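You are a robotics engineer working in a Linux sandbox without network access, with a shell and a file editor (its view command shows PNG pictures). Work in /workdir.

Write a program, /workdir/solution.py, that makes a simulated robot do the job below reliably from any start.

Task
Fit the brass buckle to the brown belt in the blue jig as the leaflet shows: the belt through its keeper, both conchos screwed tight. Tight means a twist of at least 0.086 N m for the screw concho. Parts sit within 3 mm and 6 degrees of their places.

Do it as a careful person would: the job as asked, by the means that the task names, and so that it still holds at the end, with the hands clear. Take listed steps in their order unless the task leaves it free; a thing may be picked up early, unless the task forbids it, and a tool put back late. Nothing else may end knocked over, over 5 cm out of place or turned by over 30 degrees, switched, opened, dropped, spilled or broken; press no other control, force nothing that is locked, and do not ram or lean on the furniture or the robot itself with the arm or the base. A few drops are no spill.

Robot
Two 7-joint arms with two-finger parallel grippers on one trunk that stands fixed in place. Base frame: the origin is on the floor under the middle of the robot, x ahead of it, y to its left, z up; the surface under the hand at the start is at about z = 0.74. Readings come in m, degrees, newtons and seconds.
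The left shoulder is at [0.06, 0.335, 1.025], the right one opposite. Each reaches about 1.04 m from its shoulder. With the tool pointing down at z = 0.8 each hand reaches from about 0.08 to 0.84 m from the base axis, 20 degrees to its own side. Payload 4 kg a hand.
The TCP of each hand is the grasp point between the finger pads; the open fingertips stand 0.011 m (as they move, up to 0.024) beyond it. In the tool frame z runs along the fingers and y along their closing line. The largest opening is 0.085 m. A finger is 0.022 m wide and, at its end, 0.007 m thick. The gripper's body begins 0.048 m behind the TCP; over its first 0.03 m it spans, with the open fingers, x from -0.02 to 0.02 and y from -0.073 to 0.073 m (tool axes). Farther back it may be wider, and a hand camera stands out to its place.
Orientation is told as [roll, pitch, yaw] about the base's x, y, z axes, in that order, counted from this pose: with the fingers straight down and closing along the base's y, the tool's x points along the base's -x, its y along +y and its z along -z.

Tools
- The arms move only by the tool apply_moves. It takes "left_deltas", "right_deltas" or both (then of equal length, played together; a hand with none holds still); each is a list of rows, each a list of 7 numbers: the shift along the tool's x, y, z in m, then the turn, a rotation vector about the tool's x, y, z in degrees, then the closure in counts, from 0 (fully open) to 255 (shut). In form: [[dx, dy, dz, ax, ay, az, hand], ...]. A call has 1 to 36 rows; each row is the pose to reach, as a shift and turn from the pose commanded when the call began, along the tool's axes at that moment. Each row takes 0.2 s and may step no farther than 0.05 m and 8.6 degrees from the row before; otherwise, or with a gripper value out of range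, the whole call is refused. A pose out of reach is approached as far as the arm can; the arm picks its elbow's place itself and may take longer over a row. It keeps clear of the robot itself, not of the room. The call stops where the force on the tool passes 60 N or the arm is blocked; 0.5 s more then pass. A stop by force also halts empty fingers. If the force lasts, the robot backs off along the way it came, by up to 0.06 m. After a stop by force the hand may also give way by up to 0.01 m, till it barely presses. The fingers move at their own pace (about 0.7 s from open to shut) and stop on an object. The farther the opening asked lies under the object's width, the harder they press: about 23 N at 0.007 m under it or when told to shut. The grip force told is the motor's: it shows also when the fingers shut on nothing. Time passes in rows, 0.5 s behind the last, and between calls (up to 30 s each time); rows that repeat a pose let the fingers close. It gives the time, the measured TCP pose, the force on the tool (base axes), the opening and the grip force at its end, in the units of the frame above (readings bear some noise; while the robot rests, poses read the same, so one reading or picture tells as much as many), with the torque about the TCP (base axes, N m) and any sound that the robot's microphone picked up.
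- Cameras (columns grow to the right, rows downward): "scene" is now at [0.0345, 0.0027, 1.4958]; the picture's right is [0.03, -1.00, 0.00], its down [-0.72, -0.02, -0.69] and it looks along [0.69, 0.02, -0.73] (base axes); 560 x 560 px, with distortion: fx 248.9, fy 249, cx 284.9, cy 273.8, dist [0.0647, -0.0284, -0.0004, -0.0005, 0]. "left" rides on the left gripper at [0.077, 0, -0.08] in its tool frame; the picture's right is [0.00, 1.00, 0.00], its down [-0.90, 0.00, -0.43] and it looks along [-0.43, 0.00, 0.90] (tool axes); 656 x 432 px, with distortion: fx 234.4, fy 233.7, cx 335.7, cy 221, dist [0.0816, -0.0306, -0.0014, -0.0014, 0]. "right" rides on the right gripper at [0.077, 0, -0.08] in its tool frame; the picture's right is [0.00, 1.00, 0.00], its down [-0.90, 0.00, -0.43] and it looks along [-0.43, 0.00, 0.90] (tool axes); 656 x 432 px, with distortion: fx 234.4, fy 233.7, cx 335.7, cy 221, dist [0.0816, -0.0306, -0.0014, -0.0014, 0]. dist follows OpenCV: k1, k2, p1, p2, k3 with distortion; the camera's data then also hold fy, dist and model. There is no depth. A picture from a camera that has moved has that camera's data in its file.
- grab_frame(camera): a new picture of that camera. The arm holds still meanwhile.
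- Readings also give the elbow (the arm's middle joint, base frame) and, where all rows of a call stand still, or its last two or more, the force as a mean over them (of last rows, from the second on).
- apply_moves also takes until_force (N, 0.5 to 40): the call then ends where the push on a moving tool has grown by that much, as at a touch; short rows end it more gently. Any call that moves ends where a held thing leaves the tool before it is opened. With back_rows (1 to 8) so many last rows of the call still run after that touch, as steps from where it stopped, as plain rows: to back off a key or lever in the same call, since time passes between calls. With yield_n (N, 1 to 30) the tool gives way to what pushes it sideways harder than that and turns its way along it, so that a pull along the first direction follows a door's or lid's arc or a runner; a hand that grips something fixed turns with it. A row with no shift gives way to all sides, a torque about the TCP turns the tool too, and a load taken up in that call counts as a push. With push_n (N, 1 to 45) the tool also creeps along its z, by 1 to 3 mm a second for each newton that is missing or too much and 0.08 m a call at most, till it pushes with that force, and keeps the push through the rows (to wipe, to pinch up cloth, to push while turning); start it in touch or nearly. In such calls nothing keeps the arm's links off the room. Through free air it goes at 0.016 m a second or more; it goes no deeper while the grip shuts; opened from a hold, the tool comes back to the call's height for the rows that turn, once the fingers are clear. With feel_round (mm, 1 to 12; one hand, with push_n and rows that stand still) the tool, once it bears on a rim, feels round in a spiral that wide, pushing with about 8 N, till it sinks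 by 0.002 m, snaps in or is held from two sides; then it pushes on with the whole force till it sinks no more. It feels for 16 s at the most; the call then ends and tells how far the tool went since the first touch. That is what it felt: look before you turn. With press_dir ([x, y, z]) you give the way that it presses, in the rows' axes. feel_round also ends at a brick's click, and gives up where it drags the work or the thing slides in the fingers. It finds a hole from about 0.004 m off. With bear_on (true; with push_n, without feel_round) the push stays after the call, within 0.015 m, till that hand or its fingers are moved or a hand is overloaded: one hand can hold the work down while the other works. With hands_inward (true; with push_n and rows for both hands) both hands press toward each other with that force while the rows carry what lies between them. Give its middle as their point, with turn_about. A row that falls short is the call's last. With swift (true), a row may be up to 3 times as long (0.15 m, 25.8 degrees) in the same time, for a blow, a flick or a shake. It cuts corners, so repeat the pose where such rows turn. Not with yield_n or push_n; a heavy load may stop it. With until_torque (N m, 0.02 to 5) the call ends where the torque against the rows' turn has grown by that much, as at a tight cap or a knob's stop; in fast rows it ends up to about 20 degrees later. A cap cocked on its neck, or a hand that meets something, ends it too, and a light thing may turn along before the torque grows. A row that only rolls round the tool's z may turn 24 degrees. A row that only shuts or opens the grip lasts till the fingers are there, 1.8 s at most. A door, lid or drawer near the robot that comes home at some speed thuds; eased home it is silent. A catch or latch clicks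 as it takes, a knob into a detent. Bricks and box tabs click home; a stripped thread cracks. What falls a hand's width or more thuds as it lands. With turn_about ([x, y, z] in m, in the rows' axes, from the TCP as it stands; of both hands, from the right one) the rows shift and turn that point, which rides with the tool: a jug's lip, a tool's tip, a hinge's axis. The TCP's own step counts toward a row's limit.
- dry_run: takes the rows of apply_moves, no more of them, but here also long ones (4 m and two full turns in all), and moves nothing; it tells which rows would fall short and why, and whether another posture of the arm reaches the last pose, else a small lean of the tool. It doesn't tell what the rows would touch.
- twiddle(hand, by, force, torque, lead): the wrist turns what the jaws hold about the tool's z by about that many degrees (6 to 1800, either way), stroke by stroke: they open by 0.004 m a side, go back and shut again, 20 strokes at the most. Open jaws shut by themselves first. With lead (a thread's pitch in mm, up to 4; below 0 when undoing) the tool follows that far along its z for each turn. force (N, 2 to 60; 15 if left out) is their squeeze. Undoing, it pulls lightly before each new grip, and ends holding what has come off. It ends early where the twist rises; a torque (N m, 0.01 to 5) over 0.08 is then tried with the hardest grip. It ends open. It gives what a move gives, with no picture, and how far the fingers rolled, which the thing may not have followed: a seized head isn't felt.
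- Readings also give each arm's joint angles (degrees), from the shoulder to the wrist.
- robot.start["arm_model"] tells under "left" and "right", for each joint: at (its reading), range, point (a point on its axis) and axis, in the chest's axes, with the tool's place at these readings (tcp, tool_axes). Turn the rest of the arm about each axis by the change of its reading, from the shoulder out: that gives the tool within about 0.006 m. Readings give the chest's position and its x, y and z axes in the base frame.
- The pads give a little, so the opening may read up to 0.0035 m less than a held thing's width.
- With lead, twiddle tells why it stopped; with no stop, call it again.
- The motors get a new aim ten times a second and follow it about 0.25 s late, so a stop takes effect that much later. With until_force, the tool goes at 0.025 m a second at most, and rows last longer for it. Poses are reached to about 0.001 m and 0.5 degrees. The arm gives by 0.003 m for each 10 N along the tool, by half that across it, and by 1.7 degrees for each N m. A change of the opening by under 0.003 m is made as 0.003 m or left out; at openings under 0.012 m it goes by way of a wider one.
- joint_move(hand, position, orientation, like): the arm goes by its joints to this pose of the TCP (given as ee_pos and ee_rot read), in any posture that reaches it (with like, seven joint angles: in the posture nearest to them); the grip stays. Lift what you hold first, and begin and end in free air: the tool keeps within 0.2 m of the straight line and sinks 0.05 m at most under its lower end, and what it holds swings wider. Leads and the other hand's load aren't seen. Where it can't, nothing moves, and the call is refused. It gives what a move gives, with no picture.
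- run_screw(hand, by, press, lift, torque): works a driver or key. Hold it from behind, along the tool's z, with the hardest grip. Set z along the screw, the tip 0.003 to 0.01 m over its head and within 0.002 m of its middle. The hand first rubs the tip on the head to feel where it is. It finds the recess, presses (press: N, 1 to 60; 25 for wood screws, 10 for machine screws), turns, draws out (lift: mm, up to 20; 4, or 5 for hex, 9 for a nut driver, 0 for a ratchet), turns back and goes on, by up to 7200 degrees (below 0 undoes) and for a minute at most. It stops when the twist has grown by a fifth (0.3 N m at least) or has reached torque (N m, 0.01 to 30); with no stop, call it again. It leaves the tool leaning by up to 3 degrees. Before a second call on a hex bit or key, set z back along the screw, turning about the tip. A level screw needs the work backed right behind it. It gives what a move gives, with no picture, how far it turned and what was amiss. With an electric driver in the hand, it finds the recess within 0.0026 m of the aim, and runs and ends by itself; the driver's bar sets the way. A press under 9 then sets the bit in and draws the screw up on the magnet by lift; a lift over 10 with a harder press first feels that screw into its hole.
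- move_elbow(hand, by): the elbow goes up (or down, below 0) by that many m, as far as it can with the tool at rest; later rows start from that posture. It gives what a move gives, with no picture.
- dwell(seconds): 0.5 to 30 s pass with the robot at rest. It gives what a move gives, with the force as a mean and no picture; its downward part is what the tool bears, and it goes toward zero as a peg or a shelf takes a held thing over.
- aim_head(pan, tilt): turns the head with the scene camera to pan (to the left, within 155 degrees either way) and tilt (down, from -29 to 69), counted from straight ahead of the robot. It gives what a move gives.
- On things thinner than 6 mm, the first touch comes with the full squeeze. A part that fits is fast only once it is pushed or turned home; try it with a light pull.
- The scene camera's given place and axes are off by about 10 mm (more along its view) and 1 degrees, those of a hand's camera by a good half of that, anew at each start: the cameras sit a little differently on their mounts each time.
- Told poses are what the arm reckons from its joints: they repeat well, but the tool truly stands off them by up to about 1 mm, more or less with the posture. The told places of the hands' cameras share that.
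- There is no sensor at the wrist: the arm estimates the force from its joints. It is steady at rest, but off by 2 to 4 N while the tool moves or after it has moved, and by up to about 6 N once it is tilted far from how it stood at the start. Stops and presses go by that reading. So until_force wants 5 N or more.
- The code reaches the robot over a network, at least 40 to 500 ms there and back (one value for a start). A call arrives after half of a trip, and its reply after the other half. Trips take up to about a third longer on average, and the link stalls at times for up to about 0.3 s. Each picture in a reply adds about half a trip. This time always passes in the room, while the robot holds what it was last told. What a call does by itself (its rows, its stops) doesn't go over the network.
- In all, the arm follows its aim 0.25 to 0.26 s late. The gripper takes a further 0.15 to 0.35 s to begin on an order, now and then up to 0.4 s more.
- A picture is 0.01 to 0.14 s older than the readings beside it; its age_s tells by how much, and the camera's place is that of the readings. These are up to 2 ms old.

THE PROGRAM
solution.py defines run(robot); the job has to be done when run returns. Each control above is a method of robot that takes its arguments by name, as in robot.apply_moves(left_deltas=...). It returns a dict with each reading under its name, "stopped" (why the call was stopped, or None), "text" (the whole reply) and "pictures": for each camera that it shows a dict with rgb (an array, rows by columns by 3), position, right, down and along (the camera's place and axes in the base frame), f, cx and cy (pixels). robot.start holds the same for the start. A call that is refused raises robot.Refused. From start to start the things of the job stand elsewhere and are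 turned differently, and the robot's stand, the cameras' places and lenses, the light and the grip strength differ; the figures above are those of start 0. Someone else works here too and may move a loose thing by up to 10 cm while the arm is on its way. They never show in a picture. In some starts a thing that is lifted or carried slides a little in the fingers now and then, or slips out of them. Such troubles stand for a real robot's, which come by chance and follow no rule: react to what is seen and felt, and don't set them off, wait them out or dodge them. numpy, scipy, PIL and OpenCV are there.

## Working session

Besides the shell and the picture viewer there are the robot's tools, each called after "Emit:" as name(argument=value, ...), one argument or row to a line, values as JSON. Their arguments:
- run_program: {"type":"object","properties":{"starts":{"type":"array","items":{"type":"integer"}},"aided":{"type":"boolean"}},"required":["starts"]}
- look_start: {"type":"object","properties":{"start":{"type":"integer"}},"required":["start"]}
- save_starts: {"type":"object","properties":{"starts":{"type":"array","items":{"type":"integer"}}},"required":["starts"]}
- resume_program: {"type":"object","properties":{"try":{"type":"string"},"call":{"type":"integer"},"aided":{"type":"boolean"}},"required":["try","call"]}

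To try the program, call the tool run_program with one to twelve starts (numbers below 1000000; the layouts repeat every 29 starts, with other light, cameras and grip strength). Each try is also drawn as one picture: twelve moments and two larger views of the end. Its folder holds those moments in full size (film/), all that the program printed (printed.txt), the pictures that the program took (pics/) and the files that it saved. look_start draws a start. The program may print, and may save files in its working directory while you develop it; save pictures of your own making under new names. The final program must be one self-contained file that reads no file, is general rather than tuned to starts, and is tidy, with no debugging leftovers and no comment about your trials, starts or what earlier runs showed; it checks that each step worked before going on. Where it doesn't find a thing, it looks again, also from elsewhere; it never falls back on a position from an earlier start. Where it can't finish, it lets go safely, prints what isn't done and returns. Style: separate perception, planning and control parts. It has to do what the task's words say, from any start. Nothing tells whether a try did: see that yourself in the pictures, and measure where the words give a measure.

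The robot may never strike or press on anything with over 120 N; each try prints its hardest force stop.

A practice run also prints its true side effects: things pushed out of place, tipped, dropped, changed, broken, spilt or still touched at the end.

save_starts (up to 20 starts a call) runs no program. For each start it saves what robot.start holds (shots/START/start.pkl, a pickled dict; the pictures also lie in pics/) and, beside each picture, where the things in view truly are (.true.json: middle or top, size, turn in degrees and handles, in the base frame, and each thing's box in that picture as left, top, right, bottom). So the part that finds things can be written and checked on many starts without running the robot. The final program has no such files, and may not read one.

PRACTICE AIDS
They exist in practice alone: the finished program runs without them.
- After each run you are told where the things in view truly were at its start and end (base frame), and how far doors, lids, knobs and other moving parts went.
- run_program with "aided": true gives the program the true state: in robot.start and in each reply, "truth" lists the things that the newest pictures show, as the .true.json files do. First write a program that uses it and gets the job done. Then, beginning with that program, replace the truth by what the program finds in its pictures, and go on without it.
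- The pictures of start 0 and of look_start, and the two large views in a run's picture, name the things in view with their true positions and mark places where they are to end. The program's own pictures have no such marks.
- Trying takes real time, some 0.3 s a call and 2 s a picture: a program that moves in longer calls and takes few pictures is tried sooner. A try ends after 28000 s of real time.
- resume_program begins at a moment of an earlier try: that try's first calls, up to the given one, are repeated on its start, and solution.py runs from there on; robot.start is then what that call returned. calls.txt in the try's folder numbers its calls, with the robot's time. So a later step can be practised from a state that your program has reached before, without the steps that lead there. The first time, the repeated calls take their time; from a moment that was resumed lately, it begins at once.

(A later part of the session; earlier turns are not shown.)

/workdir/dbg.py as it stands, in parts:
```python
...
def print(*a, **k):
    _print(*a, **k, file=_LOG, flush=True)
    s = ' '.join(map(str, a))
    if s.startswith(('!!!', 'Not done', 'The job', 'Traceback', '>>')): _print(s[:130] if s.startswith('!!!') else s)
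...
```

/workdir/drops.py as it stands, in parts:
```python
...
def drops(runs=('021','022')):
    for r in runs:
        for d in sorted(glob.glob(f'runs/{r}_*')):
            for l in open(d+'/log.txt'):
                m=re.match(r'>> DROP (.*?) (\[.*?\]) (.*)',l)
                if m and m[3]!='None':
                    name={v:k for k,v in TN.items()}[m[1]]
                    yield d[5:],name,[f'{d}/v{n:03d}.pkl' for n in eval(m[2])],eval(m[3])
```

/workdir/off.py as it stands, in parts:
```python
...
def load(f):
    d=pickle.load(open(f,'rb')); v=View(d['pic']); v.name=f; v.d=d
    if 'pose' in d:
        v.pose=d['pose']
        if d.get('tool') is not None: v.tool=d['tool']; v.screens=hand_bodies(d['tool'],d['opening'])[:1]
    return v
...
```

View /workdir/runs/023_start4/film.png

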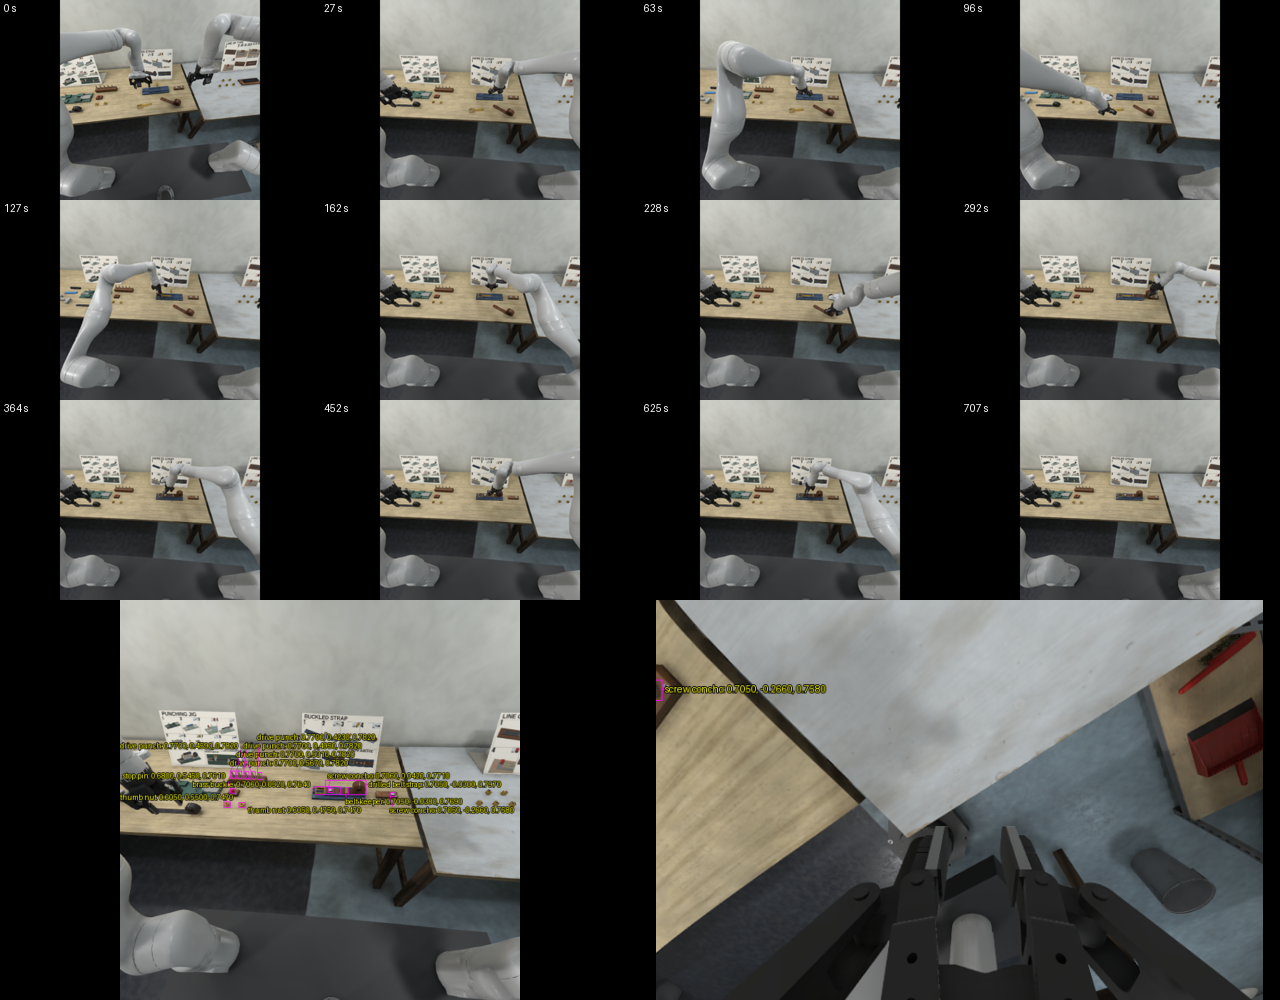

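```bash
cd /workdir && grep -H "fingers rolled" runs/0*/log.txt runs/0*/printed.txt 2>/dev/null | sed -E 's/ j\[[^]]*\]//; s/, /,/g; s/runs\///; s/\/log.txt//; s/\/printed.txt//; s/the twist at the wrist //' | cut -c1-190 | head -40; python3 - <<'E'
import pickle,glob
for f in sorted(glob.glob('/workdir/runs/023_start4/v*.pkl')):
    n=int(f[-7:-4])
    if n>=151:
        t=[t for t in pickle.load(open(f,'rb'))['truth'] if t['name']=='screw concho' and t['centre'][1]>0]
        if t and n%10 in (1,3,6): print(n,t[0]['centre'],t[0]['yaw'],t[0].get('tilt'),end='; ')
E
```

```text
018_start0:#137 365s r screw_in.turn_tight.twiddle [702.4,39.7,796.3] [-3.6,17.7,-150.9] F[1.7,0.3,1.3] o32.4/0 fingers rolled: 2.0 strokes: 2 stopped: rose to the torque asked for
019_start0:#162 419s r screw_in.twiddle [703.2,-3.6,798.1] [-4.9,13.0,-163.6] F[0.4,1.4,1.6] o32.8/0 fingers rolled: 20.0 strokes: 1
019_start0:#170 450s r screw_in.twiddle [702.9,-3.8,796.5] [-5.0,13.1,-163.7] F[-0.5,1.5,1.1] o32.8/0 fingers rolled: 20.0 strokes: 1
019_start0:#182 495s r screw_in.twiddle [702.8,-3.2,796.2] [-5.0,12.8,-163.7] F[0.8,1.2,1.1] o32.8/0 fingers rolled: 20.0 strokes: 1
019_start0:#194 541s r screw_in.twiddle [702.4,-3.0,794.6] [-5.0,13.3,-163.6] F[1.1,1.5,0.1] o32.8/0 fingers rolled: 20.0 strokes: 1
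019_start0:#204 584s r screw_in.twiddle [702.7,-3.7,795.3] [-1.3,14.1,-147.2] F[1.5,1.5,1.9] o32.8/0 fingers rolled: 2.0 strokes: 2 stopped: rose to the torque asked for
019_start0:#208 598s r screw_in.twiddle [703.0,-3.8,796.1] [-4.8,13.0,-163.5] F[1.0,0.8,1.5] o32.8/0 fingers rolled: 20.0 strokes: 1
019_start0:#212 614s r screw_in.twiddle [702.9,-3.7,795.1] [-5.0,13.2,-163.6] F[0.4,1.3,0.9] o32.8/0 fingers rolled: 20.0 strokes: 1
019_start0:#216 628s r screw_in.twiddle [702.5,-4.1,795.1] [-4.5,13.2,-163.6] F[1.6,0.8,1.5] o32.8/0 fingers rolled: 20.0 strokes: 1
019_start0:#220 643s r screw_in.twiddle [703.3,-3.5,795.0] [-5.1,13.2,-163.5] F[0.7,0.3,0.0] o32.8/0 fingers rolled: 20.0 strokes: 1
020_start1:#152 412s l screw_in.turn_tight.twiddle [654.9,141.6,796.8] [-1.2,9.9,164.9] F[-0.5,0.3,-0.2] o32.4/0 fingers rolled: 2.0 strokes: 2 stopped: rose to the torque asked for
020_start1:#186 562s l screw_in.turn_tight.twiddle [651.8,98.3,796.3] [0.3,18.6,167.8] F[-1.0,-0.7,-0.5] o32.4/0 fingers rolled: 1.0 strokes: 2 stopped: rose to the torque asked for
020_start2:#171 461s r screw_in.turn_tight.twiddle [703.0,-60.0,796.0] [0.0,10.2,-149.6] F[-0.6,0.0,0.6] o32.4/0 fingers rolled: 1.0 strokes: 2 stopped: rose to the torque asked for
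020_start2:#202 609s r screw_in.turn_tight.twiddle [703.4,-103.2,795.5] [-1.9,9.7,-158.3] F[0.4,0.4,1.8] o32.4/0 fingers rolled: 7.0 strokes: 2 stopped: rose to the torque asked for
023_start3:#196 567s r turn_tight.twiddle [703.6,39.6,796.1] [-0.8,18.0,-141.9] F[1.1,-0.1,0.2] o32.4/0 fingers rolled: 1.0 strokes: 2 stopped: rose to the torque asked for
023_start3:#233 734s r turn_tight.twiddle [703.0,-3.3,796.2] [-0.4,14.1,-144.7] F[1.5,1.5,-0.7] o32.4/0 fingers rolled: 1.0 strokes: 2 stopped: rose to the torque asked for
010_start0:129 r tw [707.2,-30.9,798.2] [-1.3,-0.8,-68.1] err [2.2,-29.4,-3.1] F [1.2,-0.6,-0.8] T [0.02,0.05,-0.06] o 0.0328 0.1 the right forearm leant on something,up to 62 N hardest pres
010_start0:fingers rolled: 0.0
010_start0:131 r tw [715.1,-40.1,805.8] [-1.0,-3.5,-69.9] err [10.1,-38.6,4.5] F [-0.4,1.8,2.2] T [-0.3,-0.13,-0.21] o 0.0 18.6 the right forearm leant on something,up to 30 N hardest press 
010_start0:133 r tw [715.6,-38.6,806.5] [-0.7,-3.4,-69.7] err [10.6,-37.1,5.2] F [0.3,1.0,1.6] T [-0.17,-0.06,-0.22] o 0.0 19.2 the right forearm leant on something,up to 6 N hardest press o
010_start0:135 r tw [715.6,-38.7,806.6] [-0.7,-3.4,-69.7] err [10.6,-37.2,5.3] F [0.2,1.0,1.6] T [-0.16,-0.07,-0.23] o 0.0 19.1 hardest press of base,trunk or arm so far: 49 N stops so far: 
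010_start0:138 r tw [715.6,-38.7,806.6] [-0.7,-3.4,-69.7] err [10.6,-37.2,5.3] F [0.2,1.0,1.6] T [-0.16,-0.05,-0.23] o 0.0 18.6 hardest press of base,trunk or arm so far: 49 N stops so far: 
010_start0:140 r tw [715.6,-38.7,806.6] [-0.7,-3.4,-69.7] err [10.6,-37.2,5.3] F [0.2,1.0,1.6] T [-0.16,-0.06,-0.24] o 0.0 19.1 hardest press of base,trunk or arm so far: 49 N stops so far: 
010_start0:142 r tw [715.6,-38.7,806.6] [-0.7,-3.4,-69.7] err [10.6,-37.2,5.3] F [0.3,1.0,1.6] T [-0.18,-0.05,-0.24] o 0.0 18.1 hardest press of base,trunk or arm so far: 49 N stops so far: 
010_start0:145 r tw [715.6,-38.7,806.6] [-0.7,-3.4,-69.7] err [10.6,-37.2,5.3] F [0.3,1.0,1.6] T [-0.17,-0.06,-0.23] o 0.0 18.6 hardest press of base,trunk or arm so far: 49 N stops so far: 
011_start0:142 r tw [704.2,-1.6,795.5] [0.1,-0.4,-150.5] err [0.2,-0.1,-0.4] F [0.3,0.2,0.5] T [-0.02,-0.01,-0.1] o 0.0328 0.0 fingers rolled: 180.0 strokes: 3
011_start0:162 r tw [704.6,-2.0,795.6] [0.2,-0.3,-150.3] err [0.6,-0.5,-0.3] F [0.6,1.3,0.0] T [-0.23,0.07,-0.18] o 0.0328 0.1 fingers rolled: 180.0 strokes: 3
011_start0:181 r tw [704.3,-2.4,795.4] [0.4,-0.3,-150.2] err [0.3,-0.9,-0.5] F [0.1,0.5,1.6] T [-0.02,-0.01,-0.04] o 0.0328 0.0 fingers rolled: 180.0 strokes: 3
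011_start0:200 r tw [704.6,-2.2,795.3] [0.4,-0.5,-150.4] err [0.6,-0.7,-0.6] F [0.7,1.6,0.7] T [-0.29,0.22,-0.1] o 0.0328 0.1 fingers rolled: 180.0 strokes: 3
011_start0:220 r tw [705.7,-1.8,795.0] [0.7,-0.4,-150.5] err [1.7,-0.3,-0.9] F [-0.1,-0.9,1.5] T [0.09,-0.06,-0.09] o 0.0328 0.0 fingers rolled: 180.0 strokes: 3
011_start0:240 r tw [705.3,-1.3,794.6] [0.8,-0.4,-150.8] err [1.3,0.2,-1.3] F [0.4,0.9,0.8] T [-0.09,0.1,-0.18] o 0.0328 0.1 fingers rolled: 180.0 strokes: 3
011_start0:258 r tw [704.4,-1.2,795.2] [0.8,-0.4,-150.5] err [0.4,0.3,-0.7] F [1.1,-0.2,1.3] T [-0.04,0.11,-0.04] o 0.0328 0.0 fingers rolled: 180.0 strokes: 3
011_start0:273 r tw [704.0,-1.6,795.0] [1.0,-0.6,-144.3] err [0.0,-0.1,-0.9] F [0.4,1.2,1.2] T [-0.2,-0.05,-0.12] o 0.0324 0.1 fingers rolled: 42.0 strokes: 2 stopped: rose to the torque ask
013_start0:273 r tw 0.05 [705.1,-1.7,792.8] [0.2,0.2,-147.2] err [0.0,0.0,0.0] F [0.9,0.8,1.0] T [-0.19,0.04,-0.1] o 0.0328 0.1 fingers rolled: 31.0 strokes: 2 stopped: rose to the torque as
013_start0:286 r tw 0.09 [704.5,-1.6,793.9] [0.1,0.1,-136.0] err [0.0,0.0,0.0] F [0.3,0.5,0.6] T [-0.07,0.09,-0.19] o 0.0328 0.1 fingers rolled: 2.0 strokes: 2 stopped: rose to the torque as
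013_start0:299 r tw 0.12 [703.7,-1.8,794.1] [0.2,0.2,-137.4] err [0.0,0.0,0.0] F [1.3,0.2,1.4] T [0.01,0.07,-0.12] o 0.0328 0.2 fingers rolled: 2.0 strokes: 2 stopped: rose to the torque ask
013_start0:312 r tw 0.15 [704.3,-2.0,793.6] [-0.2,0.0,-148.1] err [0.0,0.0,0.0] F [0.8,0.5,1.6] T [-0.06,0.12,-0.18] o 0.0328 0.1 fingers rolled: 8.0 strokes: 2 stopped: rose to the torque a
013_start0:326 r tw 0.2 [703.6,-2.6,794.9] [-0.2,0.1,-156.1] err [0.0,0.0,0.0] F [0.9,0.3,2.0] T [0.0,0.2,-0.15] o 0.0335 0.2 fingers rolled: 17.0 strokes: 2 stopped: rose to the torque aske
013_start0:336 r tw 0.3 [705.3,-1.8,793.4] [0.2,0.0,140.3] err [0.0,0.0,0.0] F [0.9,0.7,1.1] T [-0.14,0.02,-0.1] o 0.0328 0.0 fingers rolled: 90.0 strokes: 2
014_start0:475 r tw 0.12 [702.9,39.2,795.9] [-7.0,21.1,-165.3] err [0.0,0.0,0.0] F [1.4,1.1,1.4] T [-0.13,0.32,-0.18] o 0.0324 0.0 fingers rolled: 11.0 strokes: 2 stopped: rose to the torque
151 [0.705, 0.042, 0.773] -60.0 0; 153 [0.705, 0.042, 0.773] -60.0 0; 163 [0.706, 0.042, 0.773] -57.0 0; 173 [0.706, 0.042, 0.773] -57.0 0; 183 [0.706, 0.042, 0.773] -57.0 0; 193 [0.706, 0.042, 0.773] -57.0 0; 203 [0.706, 0.042, 0.773] -57.0 0; 213 [0.706, 0.042, 0.773] -57.0 0; 223 [0.706, 0.042, 0.773] -57.0 0; 233 [0.706, 0.042, 0.772] 9.0 0; 236 [0.706, 0.042, 0.772] 9.0 0; 243 [0.706, 0.042, 0.772] 12.0 0; 246 [0.706, 0.042, 0.772] 12.0 0; 253 [0.706, 0.042, 0.772] 15.0 0; 256 [0.706, 0.042, 0.772] 15.0 0; 263 [0.706, 0.042, 0.772] 19.0 0; 266 [0.706, 0.042, 0.772] 19.0 0; 276 [0.705, 0.042, 0.771] -2.0 0; 286 [0.706, 0.042, 0.771] 0.0 0; 296 [0.706, 0.042, 0.771] 2.0 0; 
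```

```bash
cd /workdir; wc -l src/*.py; cat src/h_job.py
```

```text
  187 src/a_geom.py
   91 src/b_models.py
  187 src/c_view.py
  223 src/d_find.py
  143 src/e_recognise.py
  424 src/f_plan.py
  160 src/g_arm.py
  552 src/h_job.py
 1967 total


# ============================================================== the job: what is where

class Bench:
    """The things on the table as they were last seen."""

    def __init__(self):
        self.bodies = {}                # by name
        self.vague = set()              # the names of those that may well lie otherwise
        self.clutter = None

    def __getitem__(self, name):
        return self.bodies[name]

    def note(self, name, body, sure=True):
        self.bodies[name] = body
        self.vague = self.vague - {name} if sure else self.vague | {name}

    def knows(self, name):
        return name in self.bodies and name not in self.vague

    @property
    def jig(self):
        return self["jig"].pose

    def others(self, *names):
        return [body for name, body in self.bodies.items() if name not in names]

    def around(self, *names):
        return Surroundings(self.others(*names), self.clutter)

    def lying_on(self, fixture):
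        base = self[fixture]
        return [body for body in self.others("jig", "holder") if headroom([body]) > 5 * MM
                and (np.abs(apply(inverse(base.pose), body.middle)) < base.shape.corners.max(0) + 0.01)[:2].all()]

    def in_place(self, part):
        return self.knows(part.name) and part.is_home(inverse(self.jig) @ self[part.name].pose)

    def threaded(self, belt):
        """Whether the belt, at this pose, has its tip in the keeper or beyond."""
        local = inverse(self.jig) @ belt
        x, y, z = apply(local, BELT_TIP) / MM
        return -75 < x < 48 and abs(y) < 6 and 20 < z < 32 and abs(heading(local)) < 12 and tilt(local) < 12

    def at_rest(self, part, seen):
        """The exact pose of a part if it lies by itself on the bare table, else None."""
        where = part.at_rest(seen)
        return where if where is not None and self.around(part.name).gap([Body(part.shape, where)]) > MM else None

    def lies_true(self, part):
        """Whether a part lies so that a hold on it will be exact enough for the jig."""
        body = self[part.name]
        if part is THE_BELT and self.threaded(body.pose):
            return True
        upright = tilt(body.pose) < 1 and gap(body, self["jig"]) > 5 * MM
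        return upright or self.at_rest(part, body.pose) is not None

    def hole(self, concho):
        """The point on the belt's top under which a concho's thread lies."""
        index = CONCHOS.index(concho)
        spots = [apply(self[name].pose, (holes[index] * MM, 0, 0))
                 for name, holes in (("buckle", TANG_HOLES), ("belt", BELT_HOLES))]
        return np.r_[np.average(spots, axis=0, weights=(2, 1))[:2], self.jig[2, 3] + SEAT]

    def measure(self, fixture, view, load=()):
        """Measures a fixture afresh, with the arm as it stands, and moves what lies on it along."""
        base = self[fixture]
        found = confirmed([view], base, [*self.others(fixture), *load], STEADY, base.pose, 2 * MM, least=0.45)
        if found:
            change = found.pose @ inverse(base.pose)
            for body in [base, *self.lying_on(fixture)]:
                body.pose = change @ body.pose
        return bool(found)

    def check(self, part, view):
        """Measures a part that should lie in the jig and tells whether it does; if not, it has to be found anew."""
        body, home = self[part.name], self.jig @ part.track[-1]
        level = Body(part.shape, shift(*body.pose[:2, 3], home[2, 3]) @ turn("z", heading(body.pose)))
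        found = confirmed([view], level, self.others(part.name), NESTED, least=0.45)
        home = bool(found) and part.is_home(inverse(self.jig) @ found.pose)
        self.note(part.name, Body(part.shape, found.pose) if home else level, sure=home)
        return home


# ============================================================== the job: looking and handling

VANTAGES = ((45 * MM, 0.14), (0.11, 0.0), (45 * MM, -0.14))     # further views of a spot: how far back and aside


class Worker:
    """Looks for things and handles them, with one arm at a time."""

    def __init__(self, robot):
        self.link, self.bench = Link(robot), Bench()
        self.arms = {side: Arm(self.link, side) for side in SIDES}
        self.arm = self.arms["left"]    # the one at work; the other is parked
        self.held = None                # the part in the hand,
        self.seated = None              # and its pose there when it was gripped or last slid

    # ---------------------------------------------------------- looking

    def use(self, side):
        if self.arm.side != side:
            self.arm.park(self.bench.around())
            self.arm = self.arms[side]
        return self.arm

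    def nearer(self, spot):
        """The arm to look at a spot with; the one at work unless the other is much nearer."""
        return min(SIDES, key=lambda side: np.linalg.norm(spot - shoulder(side)) - 0.1 * (side == self.arm.side))

    def view_of(self, spot, *vantage, side=None, turned=0):
        """A picture of a spot, taken by a hand that faces along its arm or is turned from that."""
        arm = self.use(side or self.nearer(spot))
        arm.set_jaw(max(arm.jaw, 60 * MM))
        goal = viewpoint(arm.side, spot, bearing(arm.side, spot) + turned, *vantage)
        with suppress(Shortfall):
            arm.travel(within_reach(arm.side, raised(goal, CLEAR_HEIGHT, arm.opening)), self.bench.around())
        return arm.look()

    def views_round(self, spot, shape):
        side, distance = self.nearer(spot), 0.125 + 0.8 * shape.radius
        return [self.view_of(spot, *vantage, distance, side=side) for vantage in ((35 * MM, 0.0), *VANTAGES)]

    def overview(self, pan=5):
        """A picture from the head, set right by the jig in it once that is known."""
        for arm in self.arms.values():
            arm.park(self.bench.around())
        self.link.call("aim_head", pan=pan, tilt=48)
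        return self.link.picture("scene")

    def survey(self):
        """Finds the jig, measures both hand cameras against it, and then notes roughly where the rest lies."""
        bench = self.bench
        for pan in (5, 25, -20):
            view = self.overview(pan)
            found = search(view, view.evidence(BLUE), JIG, 180, on_table)
            if found and found[0][0] > 0.4:
                break
        else:
            raise Trouble("the blue jig was not found")
        bench.note("jig", Body(JIG, found[0][1]))
        for side in ("right", "left"):
            self.calibrate(side)
        view.pose = pose(bench.jig[:3, 3] - found[0][1][:3, 3]) @ view.pose
        wanted = [("belt", BELT, 360, 0.55), ("holder", HOLDER, 180, 0.3), ("buckle", BUCKLE, 360, 0.35),
                  ("keeper", KEEPER, 180, 0.4)]
        for name, shape, period, least in wanted:
            area = near(bench.jig[:3, 3], 0.33 if name == "holder" else 0.6)
            found = search(view, view.evidence(shape.stuff, bench.others(name)), shape, period, area)
            if found and found[0][0] > least:
                bench.note(name, Body(shape, found[0][1]), sure=False)
        bench.clutter = Clutter(view, bench.others())

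    def calibrate(self, side):
        arm, bench, sightings = self.use(side), self.bench, []
        for turned in (0, 60, 115, -60, -115):
            view = self.view_of(apply(bench.jig, (0, 0, 0.02)), side=side, turned=turned)
            found = confirmed([view], bench["jig"], [], UNMEASURED, bench.jig, 8 * MM) if sightings else None
            found = found or find_jig(view)
            if found:
                sightings.append((view, found))
                arm.mount, jig, error = solve_mount(sightings, found.pose, 0.02)
                bench.note("jig", Body(JIG, jig))
        if len(sightings) < 3 or error > 1.5:
            raise Trouble(f"the {side} camera could not be measured against the jig")

    def sweep(self):
        """Spots from which, all in all, the table round the jig is seen."""
        return [apply(self.bench.jig, (x, y, 0)) for y in (-0.17, 0.02) for x in (0.12, 0.3, -0.12, -0.35)]

    def find_holder(self):
        """Finds the holder and the conchos that stand in it."""
        bench = self.bench
        for spot in [bench["holder"].middle] * ("holder" in bench.bodies) + self.sweep():
            view = self.view_of(spot)
            found = find_flat(view, HOLDER, 180, near(spot, 0.2), bench.others("holder"), least=0.55)
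            if found:
                break
        else:
            raise Trouble("the conchos' holder was not found")
        bench.note("holder", Body(HOLDER, found.pose))
        seats = sorted((found.pose @ shift(side * 26 * MM, 0, 16 * MM) for side in (1, -1)),
                       key=lambda seat: offset(seat, bench.jig)[0])
        for concho, seat in zip(CONCHOS, seats):
            found = confirmed([view], Body(CONCHO, seat), bench.others(concho.name), NUDGED, least=0.4)
            bench.note(concho.name, Body(CONCHO, found.pose if found else seat), sure=bool(found))

    def leads(self, part, view, spot, radius):
        """The places in a picture where a part may lie, the likeliest first, each with how unlikely it is."""
        evidence = view.evidence(part.shape.stuff, self.bench.others(part.name))
        found = blobs(view, evidence, part.shape, TABLE + 18 * MM, near(spot, radius))
        return sorted(((np.linalg.norm((place - spot)[:2]) + 0.06 * misfit + 0.1 * self.bench.clutter.covers(place), place)
                       for place, _, misfit in found if misfit < 1.6), key=score_of)

    def sight(self, part, spot, tried):
        """Looks for a part round a spot: lying flat and free, or else, from several sides, in any way."""
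        bench, known = self.bench, self.bench.others(part.name)
        view, around = self.view_of(spot), bench.around(part.name)
        expected = bench.bodies.get(part.name, Body(part.shape, pose(spot)))
        flat = part.shape is not CONCHO and find_flat(view, part.shape, part.period, near(spot, 0.17), known)
        if flat and around.gap([Body(part.shape, flat.pose)]) > 12 * MM:
            return flat.pose
        for _, place in self.leads(part, view, spot, 0.2)[:3]:
            if all(np.linalg.norm(place - other) > 25 * MM for other in tried):
                tried.append(place)
                views = self.views_round(place, part.shape)
                found = (find_concho(views, place, part.tumbles, known) if part.shape is CONCHO
                         else find_tumbled(views, expected, place, part.tumbles, known))
                if found is not None and around.gap([Body(part.shape, found)]) > -5 * MM:
                    return found
        return None

    def spots_for(self, part):
        """Where to look for a part: where it was last seen, where the head shows its colour, and all round."""
        last = self.bench[part.name if part.name in self.bench.bodies else "jig"].middle
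        yield np.r_[last[:2], TABLE + 15 * MM]
        yield from (place for _, place in self.leads(part, self.overview(), last, 0.8)[:3])
        yield from self.sweep()

    def hunt(self, part):
        tried = []
        for spot in self.spots_for(part):
            seen = self.sight(part, spot, tried)
            if seen is not None:
                exact = self.bench.at_rest(part, seen)
                return self.bench.note(part.name, Body(part.shape, seen if exact is None else exact))
        raise Trouble(f"the {part.name} was not found")

    def measure_load(self, view):
        """Measures the held part in the hand; tells whether it was seen there."""
        arm = self.arm
        if not arm.holds_something():
            raise Trouble(f"the {self.held.name} has left the fingers")
        found = find_held(view, arm.load.shape, arm.pose, self.seated, self.bench.others())
        if found is not None:
            arm.load.pose = inverse(arm.pose) @ found
            distance, angle = offset(self.seated, arm.load.pose)
            if distance > 2 * MM or angle > 1.5:
                self.seated = arm.load.pose
        return found is not None

    # ---------------------------------------------------------- handling

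    def pick(self, part, hold, exact):
        """Takes a part after a last look from nearby; exact tells whether the hold has to be just as planned."""
        arm, bench, grip = self.use(hold.side), self.bench, hold.grip
        body = Body(part.shape, hold.way[-1])
        bench.note(part.name, body, sure=False)
        arm.set_jaw(hold.opening)
        grasp = body.pose @ grip.tool
        over = body.corners[:, 2].max() + 15 * MM - TABLE - headroom(hand_bodies(grasp, hold.opening))
        arm.travel(within_reach(arm.side, backed_off(grasp, over)), bench.around())
        view = arm.look()
        for fixture in {"jig", "holder"} & set(bench.bodies):
            if any(other is body for other in bench.lying_on(fixture)):
                bench.measure(fixture, view)
        found = find_again(view, body, bench.others(part.name))
        if found is None:
            raise Trouble(f"the {part.name} is no longer where it was seen")
        body.pose = pose(np.r_[(found - body.pose)[:2, 3], 0.0] + body.pose[:3, 3], found[:3, :3])
        grasp = body.pose @ grip.tool
        arm.move(within_reach(arm.side, backed_off(grasp, over)))
        if arm.feel(grasp, 8, stride=3 * MM) > (1.5 if exact else 3) * MM:
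            raise Trouble(f"the fingers met something on the way to the {part.name}")
        arm.set_jaw(SHUT)
        excess = arm.opening - grip.width
        if not arm.holds_something() or not (-4 * MM < excess < 2.5 * MM if exact else abs(excess) < 10 * MM):
            raise Trouble(f"the fingers did not shut on the {part.name} as they should")
        # The pads centre and align the part, but along their faces it stays where it was.
        missed = from_twist(to_twist(inverse(arm.pose) @ grasp) * (1, 0, 1, 0, 1, 0))
        self.held, self.seated = part, missed @ inverse(grip.tool)
        arm.load = Body(part.shape, self.seated)
        del bench.bodies[part.name]

    def carry(self, goal):
        """Lifts the held part, sees whether a long one has swung in the fingers, and brings it to a pose."""
        arm = self.arm
        arm.move(within_reach(arm.side, shift(z=18 * MM) @ arm.aim), 4 * MM)
        if arm.load.shape.radius > 30 * MM:
            self.measure_load(arm.look())
        arm.travel(within_reach(arm.side, goal @ inverse(arm.load.pose)), self.bench.around())

    def line_up(self, goal):
        """Brings the held part to a pose in the jig's frame, measuring both in one picture till they agree."""
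        arm, bench, name = self.arm, self.bench, self.held.name
        for _ in range(4):
            view = arm.look()
            if not self.measure_load(view):
                raise Trouble(f"the {name} is not between the fingers as it should be")
            if not bench.measure("jig", view, [arm.carried]):
                raise Trouble("the jig is not where it should be in the picture")
            wanted = Body(arm.load.shape, bench.jig @ goal)
            miss = np.linalg.norm(arm.carried.corners - wanted.corners, axis=1).max()
            tool = wanted.pose @ inverse(arm.carried.pose) @ arm.aim
            if offset(tool, within_reach(arm.side, tool))[0] > 3 * MM:
                raise Trouble(f"the {name} has turned too far in the fingers")
            if miss > 0.5 * MM:
                arm.move(tool)
            if miss < 2 * MM:
                return
        raise Trouble(f"the {name} could not be lined up")

    def touch_down(self, way):
        """Lowers the held part by a way, or till it rests; gives how far short of that it stopped."""
        return self.arm.feel(shift(z=-way) @ self.arm.aim, 6, beyond=4.5 * MM)

    def sink(self, height, slips):
        """Lowers the held part to a height in the jig; where it lands on a rim, it is tried at slips (mm) beside."""
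        arm, jig, above = self.arm, self.bench.jig, self.arm.aim
        for slip in [None, *slips]:
            if slip is not None:
                arm.move(pose(jig[:3, :2] @ slip * MM) @ above)
            if -3 * MM < self.touch_down(arm.carried.pose[2, 3] - jig[2, 3] - height) < 1.6 * MM:
                return
        raise Trouble(f"the {self.held.name} did not go down into its place")

    def release(self, spare=SPARES[-1] + 2 * MM):
        self.bench.note(self.held.name, self.arm.carried, sure=False)
        self.held = None
        self.arm.let_go(spare)

    def slide_belt(self, way):
        arm = self.arm
        if arm.feel(self.bench.jig @ way @ inverse(arm.load.pose), 8, stride=3 * MM) > 2 * MM:
            raise Trouble("the belt caught on its way")

    def belt_along(self):
        """Where the held belt is along the jig."""
        return (inverse(self.bench.jig) @ self.arm.carried.pose)[0, 3]

    def lay_down(self, hold):
        """Lays the held part on the table; a threaded belt is drawn out of the keeper first."""
        arm = self.arm
        if self.held is THE_BELT and self.bench.threaded(arm.carried.pose):
            for way in THE_BELT.track[::-1]:
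                if way[0, 3] > self.belt_along():
                    self.slide_belt(way)
        self.carry(shift(z=hold.drop + 14 * MM) @ hold.way[-1])
        self.touch_down(headroom(hand_bodies(arm.pose, arm.opening, arm.load)))
        self.release()
        arm.rise(25 * MM)

    def free_hand(self):
        """Leaves the hand empty and clear of things, and notes roughly where what it had is now."""
        arm, bench = self.arm, self.bench
        if self.held:
            self.link.call("dwell", seconds=1)
        if self.held and arm.holds_something():
            grip = Grip(inverse(arm.load.pose), arm.opening, 0.0)
            hold = plan_laying(self.held, arm.side, grip, bench.jig, bench.around())
            try:
                if hold is None:
                    raise Trouble(f"there is no room to lay the {self.held.name} down")
                self.lay_down(hold)
            except Trouble as trouble:
                print(trouble)
                if self.held and arm.holds_something():
                    self.touch_down(headroom([arm.carried]))
        if self.held:
            self.release()
        elif arm.jaw == SHUT:
            arm.let_go()
        with suppress(Shortfall):
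            arm.rise(30 * MM)


# ============================================================== the job: the leaflet's steps

TWIST = 0.12                # N m, with a margin over the 0.086 that counts as tight
MOST_STEPS, MOST_TROUBLES = 90, 16


class Job(Worker):
    """Works through the leaflet, and makes good what goes wrong."""

    def __init__(self, robot):
        super().__init__(robot)
        self.penalties = {}             # for holds that have been tried
        self.tight = set()
        self.troubled = False           # the hand may not be free
        self.in_doubt = False           # what lies in the jig may have been moved

    def move_on(self, part, direct=True):
        """Takes a part and puts it into the jig or, where no one hold does that, lays it down so that one will."""
        bench = self.bench
        transfer = plan_transfer(part, bench[part.name].pose, direct and bench.lies_true(part), bench.jig,
                                 bench.around(part.name), self.penalties)
        if transfer is None:
            bench.vague.add(part.name)
            raise Trouble(f"the {part.name} cannot be taken as it lies")
        self.penalties[transfer.pick.kind] = self.penalties.get(transfer.pick.kind, 0) + 0.3
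        self.pick(part, transfer.pick, transfer.final)
        if not transfer.final:
            return self.lay_down(transfer.put)
        put = {THE_BUCKLE: self.lay_buckle, THE_KEEPER: self.lay_keeper, THE_BELT: self.thread_belt}
        put.get(part, self.set_concho)(inverse(bench.jig) @ transfer.put.way[-1])
        self.release()
        self.arm.rise(35 * MM)
        view = self.arm.look()
        bench.measure("jig", view)
        if not bench.check(part, view):
            raise Trouble(f"the {part.name} is not seen to lie right in the jig")
        self.in_doubt = part is THE_BELT

    def lay_buckle(self, nest):
        self.carry(self.bench.jig @ shift(z=22 * MM) @ nest)
        self.line_up(shift(z=9 * MM) @ nest)
        self.sink(nest[2, 3], [(-1.2, 0), (1.2, 0), (0, 1.2), (0, -1.2)])
        self.line_up(shift(z=0.5 * MM) @ nest)

    def lay_keeper(self, slot):
        """Lays the keeper into its slot, which is so shallow that its rim is felt first."""
        arm, bench = self.arm, self.bench
        self.carry(bench.jig @ shift(9 * MM, 0, 22 * MM) @ slot)
        self.line_up(shift(9 * MM, 0, 9 * MM) @ slot)
        over = self.touch_down(arm.carried.pose[2, 3] - bench.jig[2, 3] - BED)
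        if abs(over) > 3.5 * MM:
            raise Trouble("the keeper did not meet the jig where it should")
        self.seated = inverse(arm.pose) @ shift(z=-over) @ arm.carried.pose
        arm.rise(4 * MM)
        self.line_up(shift(z=6.5 * MM) @ slot)
        arm.load.pose = self.seated
        self.sink(slot[2, 3], [(x, 0) for x in (-0.9, 0.9, -1.8, 1.8)] + [(0, 1.5), (0, -1.5)])

    def thread_belt(self, home):
        """Slides the belt through the keeper till its tip meets the buckle's heel."""
        arm, bench, (entry, *ways, _) = self.arm, self.bench, THE_BELT.track
        if not bench.threaded(arm.carried.pose):
            self.carry(bench.jig @ shift(z=16 * MM) @ entry)
            self.line_up(entry)
        for way in ways:
            if way[0, 3] < self.belt_along():
                self.slide_belt(way)
                self.line_up(way)
        arm.feel(bench.jig @ home @ inverse(arm.load.pose), 6, beyond=4.5 * MM)

    def set_concho(self, spun):
        """Stands the held concho in its hole."""
        bench = self.bench
        seat = pose(apply(inverse(bench.jig), bench.hole(self.held)), spun[:3, :3])
        self.carry(bench.jig @ shift(z=22 * MM) @ seat)
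        self.line_up(shift(z=10 * MM) @ seat)
        self.sink(SEAT + RUN, [*circle(1.3, sides=6), *circle(2.6, sides=8)])

    def turn_tight(self, concho):
        """Swings the leaning hand round the concho's axis, stroke by stroke, till the wrist feels it tight."""
        bench, name = self.bench, concho.name
        plan = plan_screwing(concho, bench.hole(concho), self.arm.side, bench.around(name))
        if plan is None:
            raise Trouble(f"the {name} cannot be reached to turn it")
        arm, spare = self.use(plan.side), plan.grip.width + 9 * MM

        def hand(swung, turned):
            height = max(RUN - THREAD * turned / 360, 0.0)
            return shift(z=height) @ pose(bench.hole(concho)) @ turn("z", plan.first - swung) @ plan.grip.tool

        arm.set_jaw(spare)
        arm.travel(shift(z=20 * MM) @ hand(0, 0), bench.around(), low=True)
        bench.measure("jig", arm.look())
        arm.move(shift(z=15 * MM) @ hand(0, 0))
        if arm.feel(hand(0, 0), 8, stride=3 * MM) > 1.5 * MM:
            raise Trouble(f"the fingers met something on the way to the {name}")
        swings = np.linspace(0, plan.stroke, int(np.ceil(plan.stroke / 7.5)) + 1)
        turned, due = 0.0, 360 * RUN / THREAD + 30
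        for _ in range(3):
            while turned < due:
                forth = [hand(swung, turned + swung) for swung in swings]
                turned += plan.stroke
                back = [hand(swung, turned) for swung in swings[::-1]]
                arm.play(forth + back, [SHUT] * len(forth) + [spare] * len(back))
            arm.move(hand(plan.stroke / 2 - 10, turned))
            tight = arm.twiddle(20, TWIST)
            arm.move(hand(0, turned))
            if tight:
                break
            due += 400
        else:
            bench.vague.add(name)
            raise Trouble(f"the {name} does not get tight")
        self.tight.add(concho)
        bench.note(name, Body(CONCHO, pose(bench.hole(concho))))
        arm.rise(25 * MM)

    # ---------------------------------------------------------- the whole

    def recover(self):
        self.free_hand()
        self.troubled = False

    def review(self):
        """Looks whether the buckle, the keeper and the belt still lie where they were put."""
        bench = self.bench
        laid = [part for part in PARTS[:3] if bench.in_place(part)]
        if laid and not self.tight:
            view = self.view_of(apply(bench.jig, (-0.01, 0, 0.025)))
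            bench.measure("jig", view)
            for part in laid:
                bench.check(part, view)
        self.in_doubt = False

    def undone(self):
        return [part for part in PARTS
                if (part not in self.tight if part in CONCHOS else not self.bench.in_place(part))]

    def next_step(self):
        bench = self.bench
        if self.troubled:
            return self.recover
        if bench.clutter is None:
            return self.survey
        if not self.undone():
            return None
        part = self.undone()[0]
        if part is not THE_BUCKLE and part is not THE_KEEPER and not bench.knows("holder"):
            return self.find_holder
        if not bench.knows(part.name):
            return partial(self.hunt, part)
        in_the_way = not bench.in_place(part) and gap(bench[part.name], bench["jig"]) < 5 * MM
        if self.in_doubt and not in_the_way:
            return self.review
        if part in (THE_BUCKLE, THE_KEEPER) and "belt" in bench.bodies and bench.threaded(bench["belt"].pose):
            return partial(self.move_on, THE_BELT, direct=False)
        return partial(self.turn_tight if bench.in_place(part) else self.move_on, part)

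    def attempt(self, step):
        try:
            step()
        except Trouble as trouble:
            print(trouble)
            self.troubled = self.in_doubt = True
        return not self.troubled

    def run(self):
        troubles = 0
        for _ in range(MOST_STEPS):
            step = self.next_step()
            if step is None or troubles == MOST_TROUBLES:
                break
            troubles += not self.attempt(step)
        for step in (self.free_hand, *(partial(arm.park, self.bench.around()) for arm in self.arms.values())):
            self.attempt(step)
        for part in self.undone():
            print(f"Not done: the {part.name} is not {'screwed tight' if part in CONCHOS else 'in its place'}.")
        if not self.undone():
            print("The job is done.")


def run(robot):
    Job(robot).run()
```

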